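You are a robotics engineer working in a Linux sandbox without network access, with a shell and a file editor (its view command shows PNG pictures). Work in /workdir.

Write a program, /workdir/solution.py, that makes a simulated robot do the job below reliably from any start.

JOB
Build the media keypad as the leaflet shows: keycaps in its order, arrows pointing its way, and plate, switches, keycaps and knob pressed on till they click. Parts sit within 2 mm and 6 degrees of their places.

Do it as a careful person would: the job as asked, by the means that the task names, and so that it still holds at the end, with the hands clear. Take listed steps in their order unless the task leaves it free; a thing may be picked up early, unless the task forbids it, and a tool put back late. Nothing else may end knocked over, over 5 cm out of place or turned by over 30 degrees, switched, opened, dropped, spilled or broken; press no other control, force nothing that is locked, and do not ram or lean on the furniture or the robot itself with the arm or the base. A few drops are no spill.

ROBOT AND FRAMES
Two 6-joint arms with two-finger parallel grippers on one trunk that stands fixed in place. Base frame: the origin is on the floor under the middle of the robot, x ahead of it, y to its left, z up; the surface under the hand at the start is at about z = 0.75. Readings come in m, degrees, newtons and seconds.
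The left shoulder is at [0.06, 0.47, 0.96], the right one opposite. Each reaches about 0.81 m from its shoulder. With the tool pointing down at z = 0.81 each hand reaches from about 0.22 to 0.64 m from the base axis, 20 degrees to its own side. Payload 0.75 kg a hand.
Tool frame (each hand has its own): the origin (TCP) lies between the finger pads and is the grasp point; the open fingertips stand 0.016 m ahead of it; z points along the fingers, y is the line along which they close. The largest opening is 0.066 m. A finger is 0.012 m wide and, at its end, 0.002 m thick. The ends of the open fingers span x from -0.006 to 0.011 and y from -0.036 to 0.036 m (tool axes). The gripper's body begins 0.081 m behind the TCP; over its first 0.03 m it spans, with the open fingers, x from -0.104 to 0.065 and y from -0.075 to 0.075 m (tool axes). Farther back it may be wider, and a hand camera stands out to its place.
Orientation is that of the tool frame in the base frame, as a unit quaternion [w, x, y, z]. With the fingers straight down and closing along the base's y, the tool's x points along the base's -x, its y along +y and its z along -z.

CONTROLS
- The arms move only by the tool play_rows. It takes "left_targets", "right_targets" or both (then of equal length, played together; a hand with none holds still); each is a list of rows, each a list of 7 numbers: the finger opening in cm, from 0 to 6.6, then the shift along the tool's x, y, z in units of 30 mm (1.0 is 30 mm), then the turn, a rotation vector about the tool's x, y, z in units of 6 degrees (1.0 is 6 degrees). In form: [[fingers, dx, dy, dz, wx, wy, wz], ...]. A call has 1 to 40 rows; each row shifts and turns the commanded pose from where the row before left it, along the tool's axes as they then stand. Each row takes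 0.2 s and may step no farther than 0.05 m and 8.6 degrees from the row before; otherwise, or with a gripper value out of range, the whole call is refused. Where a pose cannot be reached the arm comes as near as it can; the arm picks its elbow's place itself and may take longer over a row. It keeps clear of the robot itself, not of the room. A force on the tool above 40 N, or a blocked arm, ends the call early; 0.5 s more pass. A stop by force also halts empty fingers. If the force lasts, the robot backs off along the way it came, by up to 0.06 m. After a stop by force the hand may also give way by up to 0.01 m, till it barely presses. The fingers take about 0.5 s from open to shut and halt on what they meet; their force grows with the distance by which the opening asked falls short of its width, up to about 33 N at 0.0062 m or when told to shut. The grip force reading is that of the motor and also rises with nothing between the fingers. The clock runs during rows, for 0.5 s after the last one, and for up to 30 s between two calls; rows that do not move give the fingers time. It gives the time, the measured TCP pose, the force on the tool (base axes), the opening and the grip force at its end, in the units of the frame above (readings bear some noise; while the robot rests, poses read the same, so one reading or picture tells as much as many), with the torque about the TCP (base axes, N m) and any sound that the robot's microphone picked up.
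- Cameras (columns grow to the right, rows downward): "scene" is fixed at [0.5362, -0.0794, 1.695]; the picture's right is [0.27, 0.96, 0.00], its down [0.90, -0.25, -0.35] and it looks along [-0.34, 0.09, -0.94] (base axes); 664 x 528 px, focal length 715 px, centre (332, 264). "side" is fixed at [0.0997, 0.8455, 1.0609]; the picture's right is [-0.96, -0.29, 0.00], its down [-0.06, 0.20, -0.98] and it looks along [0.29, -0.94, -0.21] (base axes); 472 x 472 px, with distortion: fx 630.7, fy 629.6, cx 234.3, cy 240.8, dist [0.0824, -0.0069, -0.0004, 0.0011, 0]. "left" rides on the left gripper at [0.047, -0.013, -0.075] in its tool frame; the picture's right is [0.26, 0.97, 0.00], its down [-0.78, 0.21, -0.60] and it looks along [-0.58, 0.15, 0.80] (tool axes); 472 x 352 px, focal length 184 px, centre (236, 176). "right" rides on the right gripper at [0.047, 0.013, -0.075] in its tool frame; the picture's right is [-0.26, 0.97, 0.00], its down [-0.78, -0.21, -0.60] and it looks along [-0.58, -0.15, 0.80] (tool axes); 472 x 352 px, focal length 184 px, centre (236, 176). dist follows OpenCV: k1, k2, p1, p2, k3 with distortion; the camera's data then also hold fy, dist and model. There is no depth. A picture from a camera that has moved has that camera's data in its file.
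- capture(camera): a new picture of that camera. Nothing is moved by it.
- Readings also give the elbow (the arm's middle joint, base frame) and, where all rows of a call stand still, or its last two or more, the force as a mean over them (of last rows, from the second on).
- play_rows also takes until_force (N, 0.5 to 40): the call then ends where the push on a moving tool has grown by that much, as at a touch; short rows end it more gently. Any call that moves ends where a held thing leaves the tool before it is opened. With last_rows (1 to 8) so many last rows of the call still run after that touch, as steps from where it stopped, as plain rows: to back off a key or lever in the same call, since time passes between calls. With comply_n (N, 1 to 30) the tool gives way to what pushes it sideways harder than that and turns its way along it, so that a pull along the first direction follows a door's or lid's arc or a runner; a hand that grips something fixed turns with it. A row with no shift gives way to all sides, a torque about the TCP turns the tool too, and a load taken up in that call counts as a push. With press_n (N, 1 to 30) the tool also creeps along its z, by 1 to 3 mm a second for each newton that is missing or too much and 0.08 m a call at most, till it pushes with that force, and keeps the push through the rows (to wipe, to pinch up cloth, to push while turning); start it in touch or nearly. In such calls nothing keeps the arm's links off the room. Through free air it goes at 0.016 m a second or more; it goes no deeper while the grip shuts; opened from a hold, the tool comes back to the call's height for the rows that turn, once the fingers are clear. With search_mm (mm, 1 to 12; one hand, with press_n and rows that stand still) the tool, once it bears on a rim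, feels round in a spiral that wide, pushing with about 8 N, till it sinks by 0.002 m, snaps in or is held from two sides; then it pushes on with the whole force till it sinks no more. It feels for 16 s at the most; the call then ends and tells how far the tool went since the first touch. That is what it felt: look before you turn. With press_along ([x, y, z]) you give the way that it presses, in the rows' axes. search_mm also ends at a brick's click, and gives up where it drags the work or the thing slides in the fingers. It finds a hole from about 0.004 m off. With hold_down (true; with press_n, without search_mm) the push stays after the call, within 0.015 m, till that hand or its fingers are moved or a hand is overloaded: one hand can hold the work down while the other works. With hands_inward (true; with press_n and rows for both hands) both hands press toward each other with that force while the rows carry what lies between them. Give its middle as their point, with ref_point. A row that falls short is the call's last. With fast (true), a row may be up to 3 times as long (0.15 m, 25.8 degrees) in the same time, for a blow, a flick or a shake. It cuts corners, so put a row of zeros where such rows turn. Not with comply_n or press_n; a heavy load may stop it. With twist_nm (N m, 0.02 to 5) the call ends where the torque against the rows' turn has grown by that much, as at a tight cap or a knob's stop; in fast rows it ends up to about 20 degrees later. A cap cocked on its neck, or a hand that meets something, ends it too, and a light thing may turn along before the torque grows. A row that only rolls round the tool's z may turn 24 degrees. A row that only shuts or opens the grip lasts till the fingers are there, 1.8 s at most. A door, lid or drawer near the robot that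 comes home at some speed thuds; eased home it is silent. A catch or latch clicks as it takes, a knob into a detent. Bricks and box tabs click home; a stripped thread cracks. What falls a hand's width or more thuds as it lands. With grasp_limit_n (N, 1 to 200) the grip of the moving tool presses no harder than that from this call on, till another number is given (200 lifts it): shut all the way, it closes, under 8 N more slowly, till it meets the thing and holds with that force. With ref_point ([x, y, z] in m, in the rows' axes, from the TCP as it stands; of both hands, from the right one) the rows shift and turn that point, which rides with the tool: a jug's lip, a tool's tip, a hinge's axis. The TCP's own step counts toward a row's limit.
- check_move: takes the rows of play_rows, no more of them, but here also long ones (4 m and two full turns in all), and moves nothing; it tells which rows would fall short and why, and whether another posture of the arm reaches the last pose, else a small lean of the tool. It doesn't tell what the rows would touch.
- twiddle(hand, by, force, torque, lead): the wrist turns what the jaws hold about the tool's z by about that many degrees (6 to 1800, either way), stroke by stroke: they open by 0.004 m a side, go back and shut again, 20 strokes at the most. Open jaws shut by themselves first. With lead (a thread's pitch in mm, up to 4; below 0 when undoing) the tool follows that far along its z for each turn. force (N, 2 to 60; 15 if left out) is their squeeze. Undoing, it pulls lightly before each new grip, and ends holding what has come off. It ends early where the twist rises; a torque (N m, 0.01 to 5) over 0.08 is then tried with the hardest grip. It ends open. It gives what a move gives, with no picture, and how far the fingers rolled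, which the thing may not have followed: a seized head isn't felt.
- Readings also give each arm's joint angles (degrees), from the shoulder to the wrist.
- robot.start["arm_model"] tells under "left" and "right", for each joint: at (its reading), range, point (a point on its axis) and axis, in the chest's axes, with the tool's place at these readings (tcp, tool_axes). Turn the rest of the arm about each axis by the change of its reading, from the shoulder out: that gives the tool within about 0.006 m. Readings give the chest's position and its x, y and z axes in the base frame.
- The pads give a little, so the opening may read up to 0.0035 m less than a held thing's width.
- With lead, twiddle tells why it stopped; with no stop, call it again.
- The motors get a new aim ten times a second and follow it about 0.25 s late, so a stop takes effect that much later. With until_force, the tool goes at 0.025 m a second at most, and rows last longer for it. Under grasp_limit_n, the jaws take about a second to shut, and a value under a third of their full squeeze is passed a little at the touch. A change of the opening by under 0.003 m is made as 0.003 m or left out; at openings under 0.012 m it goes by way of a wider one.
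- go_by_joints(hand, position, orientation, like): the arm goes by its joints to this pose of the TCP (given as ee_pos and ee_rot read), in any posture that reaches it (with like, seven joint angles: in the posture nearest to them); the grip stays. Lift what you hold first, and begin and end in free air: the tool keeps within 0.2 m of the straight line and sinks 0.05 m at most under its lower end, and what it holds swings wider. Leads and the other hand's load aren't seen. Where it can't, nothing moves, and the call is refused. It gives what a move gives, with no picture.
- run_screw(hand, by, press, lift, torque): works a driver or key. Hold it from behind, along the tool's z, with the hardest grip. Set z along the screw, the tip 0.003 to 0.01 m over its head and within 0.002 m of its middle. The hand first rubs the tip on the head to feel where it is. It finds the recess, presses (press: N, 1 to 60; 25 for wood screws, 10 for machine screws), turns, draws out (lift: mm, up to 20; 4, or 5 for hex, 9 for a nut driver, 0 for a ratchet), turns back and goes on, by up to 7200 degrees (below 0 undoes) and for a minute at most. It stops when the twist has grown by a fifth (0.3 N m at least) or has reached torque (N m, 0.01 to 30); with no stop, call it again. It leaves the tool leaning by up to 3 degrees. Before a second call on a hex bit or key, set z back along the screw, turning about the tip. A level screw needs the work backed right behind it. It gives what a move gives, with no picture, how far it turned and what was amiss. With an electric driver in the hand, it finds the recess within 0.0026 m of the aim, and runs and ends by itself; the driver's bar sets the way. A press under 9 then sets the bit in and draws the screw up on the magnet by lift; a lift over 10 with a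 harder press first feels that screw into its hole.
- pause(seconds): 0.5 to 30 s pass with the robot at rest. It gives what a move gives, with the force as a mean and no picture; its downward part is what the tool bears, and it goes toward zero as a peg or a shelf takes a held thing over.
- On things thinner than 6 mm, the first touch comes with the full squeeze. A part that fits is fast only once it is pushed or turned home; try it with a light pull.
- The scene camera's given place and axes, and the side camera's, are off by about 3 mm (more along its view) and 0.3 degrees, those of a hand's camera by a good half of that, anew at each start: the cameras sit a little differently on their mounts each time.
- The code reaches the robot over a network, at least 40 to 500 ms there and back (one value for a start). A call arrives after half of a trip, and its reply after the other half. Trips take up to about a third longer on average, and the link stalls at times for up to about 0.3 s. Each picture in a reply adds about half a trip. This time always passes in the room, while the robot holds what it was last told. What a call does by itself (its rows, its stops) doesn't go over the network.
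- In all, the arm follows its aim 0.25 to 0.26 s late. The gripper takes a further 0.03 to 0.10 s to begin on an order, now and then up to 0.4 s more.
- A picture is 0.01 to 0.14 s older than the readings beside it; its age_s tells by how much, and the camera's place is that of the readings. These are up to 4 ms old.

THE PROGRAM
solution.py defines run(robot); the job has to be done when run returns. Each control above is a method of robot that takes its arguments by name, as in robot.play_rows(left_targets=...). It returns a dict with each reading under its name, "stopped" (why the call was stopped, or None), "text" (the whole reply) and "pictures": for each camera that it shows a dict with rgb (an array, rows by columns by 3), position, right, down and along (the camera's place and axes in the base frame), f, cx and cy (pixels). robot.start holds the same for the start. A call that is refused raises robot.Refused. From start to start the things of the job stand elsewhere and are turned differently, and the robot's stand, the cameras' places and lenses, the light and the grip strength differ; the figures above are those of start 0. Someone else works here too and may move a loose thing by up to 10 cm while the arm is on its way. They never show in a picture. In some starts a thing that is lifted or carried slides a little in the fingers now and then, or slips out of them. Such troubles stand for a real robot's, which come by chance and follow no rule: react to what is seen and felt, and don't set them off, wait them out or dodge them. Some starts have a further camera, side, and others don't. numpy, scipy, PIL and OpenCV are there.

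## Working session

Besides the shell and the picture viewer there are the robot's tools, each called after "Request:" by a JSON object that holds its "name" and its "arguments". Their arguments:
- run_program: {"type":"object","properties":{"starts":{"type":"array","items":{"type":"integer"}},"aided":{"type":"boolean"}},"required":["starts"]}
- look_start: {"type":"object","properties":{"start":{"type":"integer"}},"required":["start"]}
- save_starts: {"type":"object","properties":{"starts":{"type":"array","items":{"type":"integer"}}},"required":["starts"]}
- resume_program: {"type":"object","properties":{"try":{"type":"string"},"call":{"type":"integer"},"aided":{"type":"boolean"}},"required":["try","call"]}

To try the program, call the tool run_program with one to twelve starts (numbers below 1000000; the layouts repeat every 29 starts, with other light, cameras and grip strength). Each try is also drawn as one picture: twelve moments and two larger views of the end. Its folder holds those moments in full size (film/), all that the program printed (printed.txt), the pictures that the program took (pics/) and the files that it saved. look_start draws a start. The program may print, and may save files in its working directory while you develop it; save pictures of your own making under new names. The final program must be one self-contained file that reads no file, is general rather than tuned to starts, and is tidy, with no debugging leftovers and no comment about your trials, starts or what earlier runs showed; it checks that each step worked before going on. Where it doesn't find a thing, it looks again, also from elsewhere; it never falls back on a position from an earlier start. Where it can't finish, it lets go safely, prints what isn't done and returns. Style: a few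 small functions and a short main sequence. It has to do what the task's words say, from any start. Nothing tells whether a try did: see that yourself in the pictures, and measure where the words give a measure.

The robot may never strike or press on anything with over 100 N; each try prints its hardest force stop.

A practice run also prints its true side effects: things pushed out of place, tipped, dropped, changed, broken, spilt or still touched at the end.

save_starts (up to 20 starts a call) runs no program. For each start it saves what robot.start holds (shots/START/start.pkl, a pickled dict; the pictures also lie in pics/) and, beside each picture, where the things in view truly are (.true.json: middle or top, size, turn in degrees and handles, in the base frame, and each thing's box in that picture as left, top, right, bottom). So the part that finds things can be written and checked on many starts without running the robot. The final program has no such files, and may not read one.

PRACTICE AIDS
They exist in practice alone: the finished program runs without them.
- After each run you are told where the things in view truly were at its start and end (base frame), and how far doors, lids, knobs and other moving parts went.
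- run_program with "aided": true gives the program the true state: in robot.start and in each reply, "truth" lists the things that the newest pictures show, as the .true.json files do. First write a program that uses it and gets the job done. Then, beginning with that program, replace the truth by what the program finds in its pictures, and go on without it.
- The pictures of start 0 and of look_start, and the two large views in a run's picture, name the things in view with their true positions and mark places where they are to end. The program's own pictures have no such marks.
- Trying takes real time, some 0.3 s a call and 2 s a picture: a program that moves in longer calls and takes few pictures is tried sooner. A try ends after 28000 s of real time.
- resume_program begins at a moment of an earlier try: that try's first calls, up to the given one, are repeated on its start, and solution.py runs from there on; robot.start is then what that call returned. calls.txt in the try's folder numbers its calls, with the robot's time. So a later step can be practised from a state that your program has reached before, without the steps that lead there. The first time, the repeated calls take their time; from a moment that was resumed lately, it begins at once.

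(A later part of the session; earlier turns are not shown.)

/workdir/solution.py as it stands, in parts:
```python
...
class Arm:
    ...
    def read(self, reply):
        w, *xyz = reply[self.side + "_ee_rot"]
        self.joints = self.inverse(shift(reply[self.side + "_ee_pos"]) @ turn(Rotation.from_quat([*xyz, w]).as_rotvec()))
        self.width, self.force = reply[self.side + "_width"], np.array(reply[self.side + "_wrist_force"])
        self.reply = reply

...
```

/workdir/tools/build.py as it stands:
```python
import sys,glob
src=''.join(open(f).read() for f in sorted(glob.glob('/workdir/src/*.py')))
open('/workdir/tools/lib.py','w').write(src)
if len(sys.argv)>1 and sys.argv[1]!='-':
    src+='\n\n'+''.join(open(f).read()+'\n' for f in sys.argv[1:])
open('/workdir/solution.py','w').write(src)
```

View /workdir/runs/089_start476/film.png

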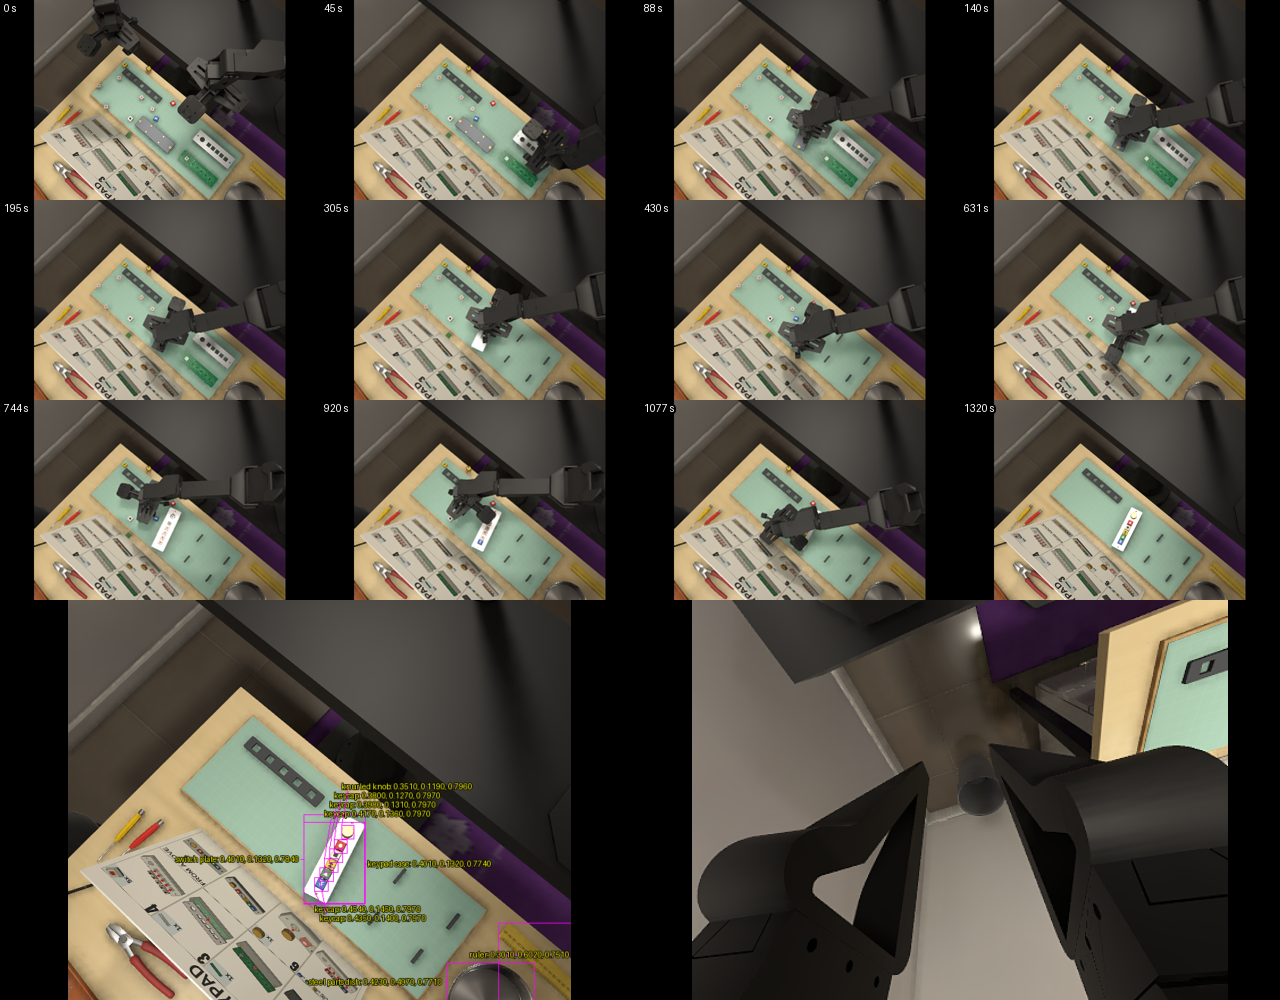

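```bash
cd /workdir && mkdir -p bak && rm -rf bak/src_final && cp -r src bak/src_final && python3 tools/build.py && wc solution.py && python3 -c "import ast;ast.parse(open('solution.py').read());print('ok')" && grep -n -i -E "open\(|pickle|truth|debug|trial|start [0-9]|run [0-9]|np\.load|imwrite|imread|savez" solution.py; grep -n "print(" solution.py
```

```text
 1873 12441 95905 solution.py
ok
1427:def move_into_the_open(bench, thing, arm, grasp, width):
1448:            move_into_the_open(bench, other, arm, grasp, width)
1866:            print(f"Stopped, as {trouble}. Not done:", ", ".join(name for name, *_ in steps[done:]))
```

```bash
cd /workdir && sed -n 1,480p solution.py
```

```text
"""Builds the media keypad: circuit board, plate, five switches, five keycaps and the knob, in the leaflet's order.

The scene camera finds the board and the parts roughly. Each arm is then calibrated against the board, and the hand
cameras measure every part before it is taken, in the fingers, and over its seat. Parts that lie the wrong way up are
set down and taken anew till they stand upright. The left hand fits each part and pushes till it clicks.

Poses are 4x4 matrices in m and radians; sizes given as bare numbers are in mm.
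"""
import itertools
from contextlib import suppress
from dataclasses import dataclass, replace

import cv2
import numpy as np
from scipy.spatial.transform import Rotation

cv2.setNumThreads(1)

MM = 0.001
DEG = np.pi / 180
X, Y, Z = np.eye(3)
MAT_Z = 0.761
TABLE_Z = 0.750


class Trouble(Exception):
    """A step did not work."""


class Stopped(Trouble):
    """The robot ended a move early."""


class Declined(Trouble):
    """The robot did not begin a move."""


class Missing(Trouble):
    """A part is nowhere on the table where a hand could take it."""


# ---------------------------------------------------------------- geometry

def unit(v):
    return v / (np.linalg.norm(v, axis=-1, keepdims=True) + 1e-12)


def turn(vector):
    """The 4x4 rotation (or a stack of them) for a rotation vector."""
    vector = np.asarray(vector, float)
    pose = np.tile(np.eye(4), vector.shape[:-1] + (1, 1))
    pose[..., :3, :3] = Rotation.from_rotvec(vector.reshape(-1, 3)).as_matrix().reshape(vector.shape + (3,))
    return pose


def shift(vector):
    vector = np.asarray(vector, float)
    pose = np.tile(np.eye(4), vector.shape[:-1] + (1, 1))
    pose[..., :3, 3] = vector
    return pose


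def about(axis, angle):
    return turn(np.multiply.outer(angle, axis))


QUARTER_TURNS = about(Z, np.arange(4) * np.pi / 2)
HALF_TURNS = QUARTER_TURNS[::2]


def flat(x, y, z, yaw):
    return shift([x, y, z]) @ about(Z, yaw)


def nudge(six):
    return shift(six[:3]) @ turn(six[3:])


def moved_to(pose, point):
    pose = np.array(pose)
    pose[..., :3, 3] = point
    return pose


def raised(pose, height):
    return shift(height * MM * Z) @ pose


def backed(pose, distance):
    return pose @ shift(-distance * MM * Z)


inv = np.linalg.inv


def rotate(pose, vectors):
    return vectors @ np.swapaxes(pose[..., :3, :3], -1, -2)


def carry(pose, points):
    points = np.asarray(points, float)
    return rotate(pose, points) + (pose[..., None, :3, 3] if points.ndim > 1 else pose[..., :3, 3])


def rotation_vector(pose):
    return Rotation.from_matrix(pose[..., :3, :3]).as_rotvec()


def yaw_of(pose):
    return np.arctan2(pose[1, 0], pose[0, 0])


def tilt_of(pose):
    return np.arccos(np.clip(pose[..., 2, 2], -1, 1))


def wrap(angle, period=2 * np.pi):
    return (angle + period / 2) % period - period / 2


def gap(a, b):
    """Distance in the plane of the table."""
    return np.linalg.norm(np.asarray(a)[..., :2] - np.asarray(b)[..., :2], axis=-1)


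def pointing_down(point, yaw, lean=0.0):
    """A tool pose; it leans about the line along which the fingers close."""
    return shift(point) @ about(Z, yaw) @ about(Y, np.pi + np.asarray(lean))


# ---------------------------------------------------------------- shapes (sizes in mm)

def oblong(length, width=None, x=0.0, y=0.0):
    return np.array([[-1, -1], [1, -1], [1, 1], [-1, 1]]) * [length / 2, (width or length) / 2] + [x, y]


def disc(diameter, x=0.0, y=0.0, corners=20):
    angles = np.arange(corners) * 2 * np.pi / corners
    return diameter / 2 * np.c_[np.cos(angles), np.sin(angles)] + [x, y]


def at_height(outline, z):
    return np.c_[outline, np.full(len(outline), z)] * MM


def edge(a, b, spacing, normal=Z, other=None, smooth=False):
    """Rows of point, direction, the normals of both faces, whether it shows only as a contour, and a tint."""
    count = max(1, round(np.linalg.norm(b - a) / (spacing * MM)))
    points = a + np.outer((np.arange(count) + 1) / (count + 1), b - a)
    rest = np.r_[unit(b - a), normal, normal if other is None else other, smooth, 0, 0, 0]
    return np.c_[points, np.tile(rest, (count, 1))]


def rim(outline, z, spacing=3, normal=Z):
    corners = at_height(outline, z)
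    return np.vstack([edge(a, b, spacing, normal) for a, b in zip(corners, np.roll(corners, -1, 0))])


def tinted(edges, tint):
    """These edges, known by this change of red, green and blue from their inside to their outside."""
    return edges + np.pad(tint, (13, 0))


def solid(lower, z0, upper, z1, spacing=3, smooth=False):
    """The edges of a convex body between two outlines."""
    low, high = at_height(lower, z0), at_height(upper, z1)
    faces = unit(np.cross(np.roll(low, -1, 0) - low, high - low))
    return np.vstack([rows for i in range(len(low)) for rows in (
        edge(low[i - 1], low[i], spacing, faces[i - 1], -Z), edge(high[i - 1], high[i], spacing, faces[i - 1], Z),
        edge(low[i], high[i], spacing, faces[i - 1], faces[i], smooth))])


def finger_edges(side):
    """The outline of one open fingertip, as the hand camera sees it."""
    ends = np.array([(15.5, 50.4, -20), (8.3, 34.8, 15.7), (8.3, 33, 15.7), (-1.5, 33, 15.7), (-14.1, 36.4, -20)])
    ends = ends * [1, side, 1] * MM
    return np.vstack([edge(ends[i], ends[i + 1], spacing, -Z) for i, spacing in ((0, 3), (2, 1.5), (3, 3))])


def spots_along(outline):
    """Places for a keycap that stands on its side against this outline, with x toward it."""
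    for a, b in zip(outline, np.roll(outline, -1, 0)):
        count, inward = int(np.linalg.norm(b - a) / 26), np.arctan2(*(b - a)[::-1]) + np.pi / 2
        for i in range(count):
            yield flat(*(a + (b - a) * (i + 0.5) / count) * MM, 8.5 * MM, inward) @ shift(-4.5 * MM * X)


FINGER_EDGES = np.vstack([finger_edges(-1), finger_edges(1)])
MAT_EDGES = tinted(rim(oblong(582, 202), 0, 6), [3, -3, 0])
RACK = oblong(190, 28, 165, -55)
STANDS = [oblong(5.4, 34, x, y) for x, y in ((-257, -45), (-133, -45), (-245, 45), (-145, 45))]
WALL_SPOTS = np.array([spot for outline in [RACK] + STANDS for spot in spots_along(outline)])
RACK_EDGES = np.vstack([rim(RACK, 6.2, 5)] + [rim(oblong(14.6, x=165 + 36 * i, y=-55), 6.2, 4) for i in range(-2, 3)])
KEY_X, KNOB_X = -16 + 19.05 * np.arange(-2, 3), 52
PIN_HOLES = [disc(4.3, x, corners=8) for x in (-73, 73)]
CASE_RIM = rim(oblong(159.5, 45.5), 13.4)
CASE_EDGES = np.vstack([CASE_RIM] + [rim(disc(5.3, x, y, 10), 19.2) for x in (-30, 30) for y in (-14, 14)])
CIRCUIT_EDGES = np.vstack([tinted(rim(oblong(154.3, 40.2), 1.6), [6, -5, 0])] + [rim(hole, 1.6) for hole in PIN_HOLES]
                          + [rim(oblong(*size, x), 1.6, 2) for x in KEY_X for size in ((3.2, 2.6), (12.7, 12.7), (15.3, 15.3))]
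                          + [solid(oblong(12, x=KNOB_X), 1.6, oblong(12, x=KNOB_X), 8, 2)])
PLATE_EDGES = np.vstack([rim(outline, 5, 2.5) for outline in [oblong(160.3, 46.3), disc(17.8, KNOB_X)] + PIN_HOLES
                         + [oblong(14.05, x=x) for x in KEY_X]])

# Colours as (log red/green, log blue/green), measured from neutral grey.
MINT, WOOD, PLYWOOD = np.array([[-0.2, -0.06], [0.09, -0.24], [0.26, -0.42]])
HUES = dict(blue=(-0.45, 0.5), green=(-0.62, -0.5), yellow=(0.2, -0.95), red=(0.9, -0.05), orange=(0.68, -0.34))
PAINTS = list(HUES) + ["white", "black", "ground"]
INKS = dict(white=(0.33, 0.33, 0.33), black=(-1, 0, 0), orange=(1, 0, -1))      # how a mark stands out in log red, green, blue


def within(outline, points):
    sides, offsets = np.roll(outline, -1, 0) - outline, points[:, None, :2] - outline
    return (sides[:, 0] * offsets[..., 1] >= sides[:, 1] * offsets[..., 0]).all(1)


def face(outline, z, up, paint, marks=(), spacing=1.0):
    """Rows of point, normal times area and paint for a level face that bears marks (outline, paint)."""
    grid = np.stack(np.meshgrid(*[np.arange(-11.5, 12) * spacing] * 2), -1).reshape(-1, 2)
    grid = grid[within(outline, grid)]
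    paints = np.full(len(grid), PAINTS.index(paint))
    for shape, ink in marks:
        paints[within(shape, grid)] = PAINTS.index(ink)
    return np.c_[at_height(grid, z), np.tile(up * Z * spacing ** 2, (len(grid), 1)), paints]


def walls(lower, z0, upper, z1, paint):
    """Rows like those of `face`, for the walls between two outlines."""
    low, high, rows = at_height(lower, z0), at_height(upper, z1), []
    for i in range(len(low)):
        along, up = (low[i] - low[i - 1] + high[i] - high[i - 1]) / 2 / MM, (high[i] - low[i]) / MM
        counts = [int(np.linalg.norm(side) / 1.3) + 1 for side in (along, up)]
        for u, v in itertools.product(*[(np.arange(count) + 0.5) / count for count in counts]):
            point = (1 - v) * (u * low[i] + (1 - u) * low[i - 1]) + v * (u * high[i] + (1 - u) * high[i - 1])
            rows.append([*point, *np.cross(along, up) / np.prod(counts), PAINTS.index(paint)])
    return np.array(rows)


def arrow(back, tip, half):
    return np.array([[back, -half], [tip, 0], [back, half]])[::1 if tip > back else -1]


@dataclass(eq=False)
class Kind:
    """A kind of small part. Its frame lies in the middle of its underside, with x toward the knob's end."""
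    name: str
    edges: np.ndarray
    skin: np.ndarray
    marked: np.ndarray      # the face that bears its mark
    aliases: np.ndarray     # the turns of it that only the mark tells apart
    corners: np.ndarray
    width: float
    middle: float           # the height of its middle
    rests: tuple            # the tilts at which it lies still
    turns: int              # in how many ways it fits its place
    hold: float             # the height of the fingertips on it when it is fitted
    entry: float            # how far above its seat it meets the keypad
    play: float             # how far from its seat it may look once it has entered
    seat: float             # the height of its seat over the underside of the case
    top: float              # the height of the face on which it may be pressed


PROPPED = 100               # the tilt of a keycap that stands on its side, which it does only against a wall


def keycap(colour, ink, symbol, turns):
    body = oblong(18.1), 0, oblong(15.6), 9
    top = face(body[2], 9, 1, colour, [(mark, ink) for mark in symbol])
    edges = [solid(*body, 1.5), rim(oblong(16), 0, 2.5, -Z), rim(disc(5.5, corners=8), 1, 1, -Z)]
    return Kind(colour + " keycap", np.vstack(edges + [rim(mark, 9, 1.5) for mark in symbol]),
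                np.vstack([walls(*body, colour), face(body[0], 0, -1, colour), top]), top, QUARTER_TURNS[:4 // turns],
                np.vstack([at_height(*body[:2]), at_height(*body[2:])]), width=18, middle=4.5, rests=(0, PROPPED, 180),
                turns=turns, hold=2, entry=4.5, play=2.3, seat=31.1, top=9)


def key_switch():
    base, lid, stem = (oblong(12.6), 0, oblong(14.6), 5), (oblong(15.6), 5.2, oblong(13.2), 11.7), (oblong(4), 11.7, oblong(4), 15)
    top = face(lid[2], 11.7, 1, "white", [(oblong(6.2), "orange")])
    edges = [solid(*lid, 1.5), rim(oblong(6.2), 11.8, 1.5), rim(base[0], 0, 1.5, -Z)]
    skin = [walls(*base, "black"), face(base[0], 0, -1, "black"), walls(*lid, "white"), walls(*stem, "orange"), top]
    corners = [at_height(*level) for level in (base[:2], lid[:2], lid[2:], (disc(4.2, corners=4), 15))]
    return Kind("switch", np.vstack(edges), np.vstack(skin), top, QUARTER_TURNS[:1], np.vstack(corners), width=15.6, middle=7,
                rests=(0, 73, 104, 146), turns=4, hold=7, entry=5, play=4.6, seat=20.6, top=12)


def knob():
    body = disc(22), 0, disc(22.1), 15.7
    underside = face(body[0], 0, -1, "yellow", [(disc(6.5), "black")], 1.5)
    skin = [walls(*body, "yellow"), face(body[2], 15.7, 1, "yellow", spacing=1.5), underside]
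    return Kind("knob", np.vstack([solid(*body, 1.8, True), rim(disc(6.5, corners=10), 0, 1, -Z)]), np.vstack(skin), underside,
                np.array([np.eye(4), shift(15.7 * MM * Z) @ about(Y, np.pi)]),
                np.vstack([at_height(*body[:2]), at_height(*body[2:])]), width=22, middle=8, rests=(0, 90, 180),
                turns=24, hold=4, entry=12, play=5, seat=26.6, top=15.7)


SWITCH, KNOB = key_switch(), knob()
KEYCAPS = [keycap("blue", "white", [arrow(5.2, 0, 4.3), arrow(0, -5.2, 4.3)], 1),
           keycap("green", "white", [arrow(-3.5, 4.7, 4.6)], 1),
           keycap("yellow", "black", [arrow(-5.2, 0, 4.3), arrow(0, 5.2, 4.3)], 1),
           keycap("white", "black", [oblong(7.2)], 4),
           keycap("red", "white", [disc(8)], 4)]
KINDS = [SWITCH, *KEYCAPS, KNOB]


# ---------------------------------------------------------------- pictures

def camera_pose(picture):
    axes = np.array([picture["right"], picture["down"], picture["along"]]).T
    return shift(picture["position"]) @ turn(Rotation.from_matrix(axes).as_rotvec())


class View:
    """A picture with its camera's pose; convex bodies in `blockers` (camera frame) hide parts of it."""

    def __init__(self, picture, pose=None, blockers=()):
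        self.pose = camera_pose(picture) if pose is None else pose
        self.focal, self.centre = picture["f"], np.array([picture["cx"], picture["cy"]])
        self.image = cv2.GaussianBlur(picture["rgb"].astype(np.float32), (0, 0), 0.6)
        self.open = np.zeros(self.image.shape[:2], np.float32)
        self.open[3:-3, 3:-3] = 1
        self.changed = None                 # where it differs from an earlier picture of the same camera
        for corners in blockers:
            self.hide(corners)

    def hide(self, corners):
        hull = cv2.convexHull(self.pixels(corners).clip(-9000, 9000).astype(np.int32))
        cv2.fillConvexPoly(self.open, hull, 0)
        cv2.polylines(self.open, [hull], True, 0, 3)

    def covered_by(self, corners):
        """A mask of the pixels that the convex body with these corners (base frame) covers."""
        return cv2.fillConvexPoly(0 * self.open, cv2.convexHull(self.project(corners).clip(-9000, 9000).astype(np.int32)), 1)

    def pixels(self, points):
        return self.centre + self.focal * points[..., :2] / np.maximum(points[..., 2:], 4 * MM)

    def project(self, points):
        return self.pixels(carry(inv(self.pose), points))

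    def hits(self, pixels, z):
        """Where the rays through these pixels meet the level z."""
        rays = rotate(self.pose, np.insert((pixels - self.centre) / self.focal, 2, 1, axis=-1))
        return self.pose[:3, 3] + rays * (z - self.pose[2, 3]) / np.minimum(rays[..., 2:], -0.01)


def sample(image, pixels):
    grid = pixels.reshape(-1, pixels.shape[-2], 2).astype(np.float32) - 0.5
    parts = [cv2.remap(image, grid[i:i + 30000], None, cv2.INTER_LINEAR) for i in range(0, len(grid), 30000)]
    return np.concatenate(parts).reshape(pixels.shape[:-1] + image.shape[2:])


def contrast(change, tints):
    """How strongly a change of colour speaks for an edge; for a tinted edge only the change along its tint counts."""
    return np.where(tints.any(-1), np.maximum((change * tints).sum(-1), 0), np.linalg.norm(change, axis=-1))


def seen_edges(view, edges, placed):
    """The edge points that face the camera and are not hidden, with their pixels, normals and tints."""
    points = carry(placed, edges[:, :3])
    one, other = [(rotate(placed, edges[:, i:i + 3]) * unit(points)).sum(1) < -0.02 for i in (6, 9)]
    pixels = view.pixels(points)
    along = unit(view.pixels(points + 0.1 * MM * rotate(placed, edges[:, 3:6])) - pixels)
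    keep = np.where(edges[:, 12] > 0, one ^ other, one | other) & (sample(view.open, pixels) > 0.99)
    keep = np.flatnonzero(keep)[np.unique(pixels[keep] // 2.5 @ [1, 1000], return_index=True)[1]]
    return edges[keep, :3], pixels[keep], along[keep] @ [[0, 1], [-1, 0]], edges[keep, 13:].astype(np.float32)


def clearness(change, level):
    return np.tanh(5 * change / (level.mean(-1) + 20))


def nearest_edges(view, pixels, normals, tints, reach):
    """How far along each normal the picture has an edge, and how clear (0 to 1) that edge is."""
    steps = np.arange(-reach - 1, reach + 1.01, 0.5)
    line = pixels[:, None] + steps[:, None] * normals[:, None]
    side = 0.7 * (normals @ [[0, 1], [-1, 0]])[:, None]
    profile = (sample(view.image, line + side) + sample(view.image, line - side)) / 2
    slope = contrast(profile[:, 2:] - profile[:, :-2], tints[:, None])
    steps = steps[2:-2]
    before, here, after = slope[:, :-2], slope[:, 1:-1], slope[:, 2:]
    clear = clearness(here, profile[:, 2:-2]) * (here >= np.maximum(before, after))
    clear *= sample(view.open, line[:, 2:-2]) > 0.5
    best = np.arange(len(pixels)), np.argmax(clear * np.exp(-1.2 * (steps / reach) ** 2), 1)
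    bend = np.minimum(before[best] - 2 * here[best] + after[best], -1e-6)
    return steps[best[1]] + np.clip((before[best] - after[best]) / bend, -1, 1) / 4, clear[best] ** 2


def align(sights, place, spread, reaches, start=None):
    """Finds the numbers x (near zero, within about `spread`) that lay model edges on picture edges.

    `sights` lists (view, edges); place(x) gives each one's model-to-camera transform.
    Returns x and the share of the visible edge points that found their edge.
    """
    spread = np.asarray(spread, float)
    x = np.zeros(len(spread)) if start is None else np.array(start)
    for reach in reaches:
        placed = np.array([place(x + step) for step in np.vstack([0 * x, np.diag(spread) * 1e-4])])
        rows = [np.zeros((0, len(x) + 2))]
        for i, (view, edges) in enumerate(sights):
            points, pixels, normals, tints = seen_edges(view, edges, placed[0, i])
            if len(points):
                slopes = ((view.pixels(carry(placed[1:, i], points)) - pixels) * normals).sum(2).T / 1e-4
                rows.append(np.column_stack([slopes, *nearest_edges(view, pixels, normals, tints, reach)]))
        rows = np.vstack(rows)
        slopes, offsets, clear, change = rows[:, :-2], rows[:, -2], rows[:, -1], 0 * x
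        for _ in range(5):
            miss = offsets - slopes @ change
            weighted = slopes.T * clear / (1 + (miss / (0.25 * reach + 0.2)) ** 2) ** 2 / (0.25 * reach + 0.2) ** 2
            change = np.linalg.solve(weighted @ slopes + np.eye(len(x)), weighted @ offsets - x / spread)
        x = x + change * spread
    return x, (clear * np.exp(-(miss / 0.8) ** 2)).sum() / (len(miss) + 10)


def refine(views, edges, guess, spread, reaches=(8, 6, 4, 3, 2, 1.5), frame=None):
    """The pose near `guess` at which the edges fit the pictures; `spread` is in mm and degrees along `frame`."""
    frame = guess if frame is None else frame
    nudged = lambda x: frame @ nudge(x) @ inv(frame) @ guess
    x, quality = align([(view, edges) for view in views], lambda x: [inv(view.pose) @ nudged(x) for view in views],
                       np.multiply(spread, [MM, MM, MM, DEG, DEG, DEG]), reaches)
    return nudged(x), quality


def locate(view, edges, guess, spread, frame=None):
    """Like `refine`, but from several starts along the frame's x and y, so that no edge is taken for its neighbour."""
    frame = guess if frame is None else frame
    steps = np.stack(np.meshgrid(*[np.arange(-2.5, 2.51, 0.5 / size) * size for size in spread[:2]], [0]), -1)[:, :, 0]
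    poses = frame @ shift(steps * MM) @ inv(frame) @ guess
    points, _, normals, tints = seen_edges(view, edges, inv(view.pose) @ guess)
    if len(points) < 10:
        return guess, 0
    pixels = view.project(carry(poses, points))
    one, other = sample(view.image, pixels + 0.8 * normals), sample(view.image, pixels - 0.8 * normals)
    scores = (clearness(contrast(one - other, tints), (one + other) / 2) ** 2).mean(-1).astype(np.float32)
    starts = [poses[peak] for peak in sorted(peaks(scores, 2, 0), key=lambda peak: -scores[peak])[:4]]
    fits = [refine([view], edges, start, spread, (3, 2, 1.5), frame) for start in starts]
    fits.append(refine([view], edges, guess, spread, (6, 4, 3, 2, 1.5), frame))
    way = lambda pose: (inv(frame) @ pose @ inv(guess) @ frame)[:2, 3] / MM / spread[:2]
    return max(fits, key=lambda fit: fit[1] - 0.01 * (way(fit[0]) ** 2).sum())


# ---------------------------------------------------------------- the arms

UPPER_ARM, FOREARM, HAND = np.array([0.0595, 0, 0.3]), 0.3, 0.1997
LOWEST = np.array([-170, -100, 28, -120, 14, -170]) * DEG
HIGHEST = np.array([170, 66, 170, 120, 122, 170]) * DEG
SAG = np.array([0, -0.95, -0.55, 0, 0, 0]) * DEG
FRICTION = np.array([0.28, 0.62, 0.36, 0.13, 0.1, 0.28]) * DEG
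USUAL_LEAD = np.array([SAG - FRICTION, SAG + FRICTION])     # of the aim, for joints that turn down and up
STIFFNESS = np.array([43, 265, 227, 10.4, 37.1, 10.4])
FINGERTIP = np.array([3.5, 0, 16]) * MM
ERROR_SPREAD = np.r_[np.array([1, 1, 1, 2.5, 2.5, 3]) * DEG, [2 * MM] * 3, [0.15 * DEG] * 3, 6 * MM, 6 * MM, 2 * MM]


def finger_corners(side, width):
    """The corners of one finger in the tool frame."""
    profile = [(-1.5, 0, 16), (8.5, 0, 16), (-1.5, 2.5, 16), (8.5, 2.5, 16), (-22, 5, -40), (31, 5, -36),
               (-20, 31, -42), (21, 28, -38), (-22, 5, -80), (24, 5, -80), (-22, 33, -80), (33, 33, -55)]
    return (np.array(profile) * MM + [0, width / 2, 0]) * [1, side, 1]


def rows_needed(poses):
    """Into how many rows the way through these evenly spaced poses has to be split."""
    steps = inv(poses[:-1]) @ poses[1:]
    sizes = np.linalg.norm(steps[:, :3, 3], axis=1) / (45 * MM), np.linalg.norm(rotation_vector(steps), axis=1) / (8 * DEG)
    return int(np.max(sizes) * len(steps)) + 1


class Arm:
    """One arm. Its poses are true ones: the readings corrected by the errors that `calibrate` finds."""

    def __init__(self, robot, side):
        self.robot, self.side = robot, side
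        model = robot.start["arm_model"][side]
        self.shoulder = np.add(model["point"][1], robot.start["chest position"])
        self.handed = np.sign(model["axis"][0][2])
        self.error = np.zeros(15)           # joint offsets, camera mount, shift against the board
        self.lead = USUAL_LEAD
        self.read(robot.start)
        self.aim, self.grip, self.clicks = self.joints.copy(), self.width, 0
        self.part, self.held, self.span = None, None, 0     # what is in the hand, its pose there, and its width
        self.shunned = []                   # poses of grasps that were begun and did not succeed
```

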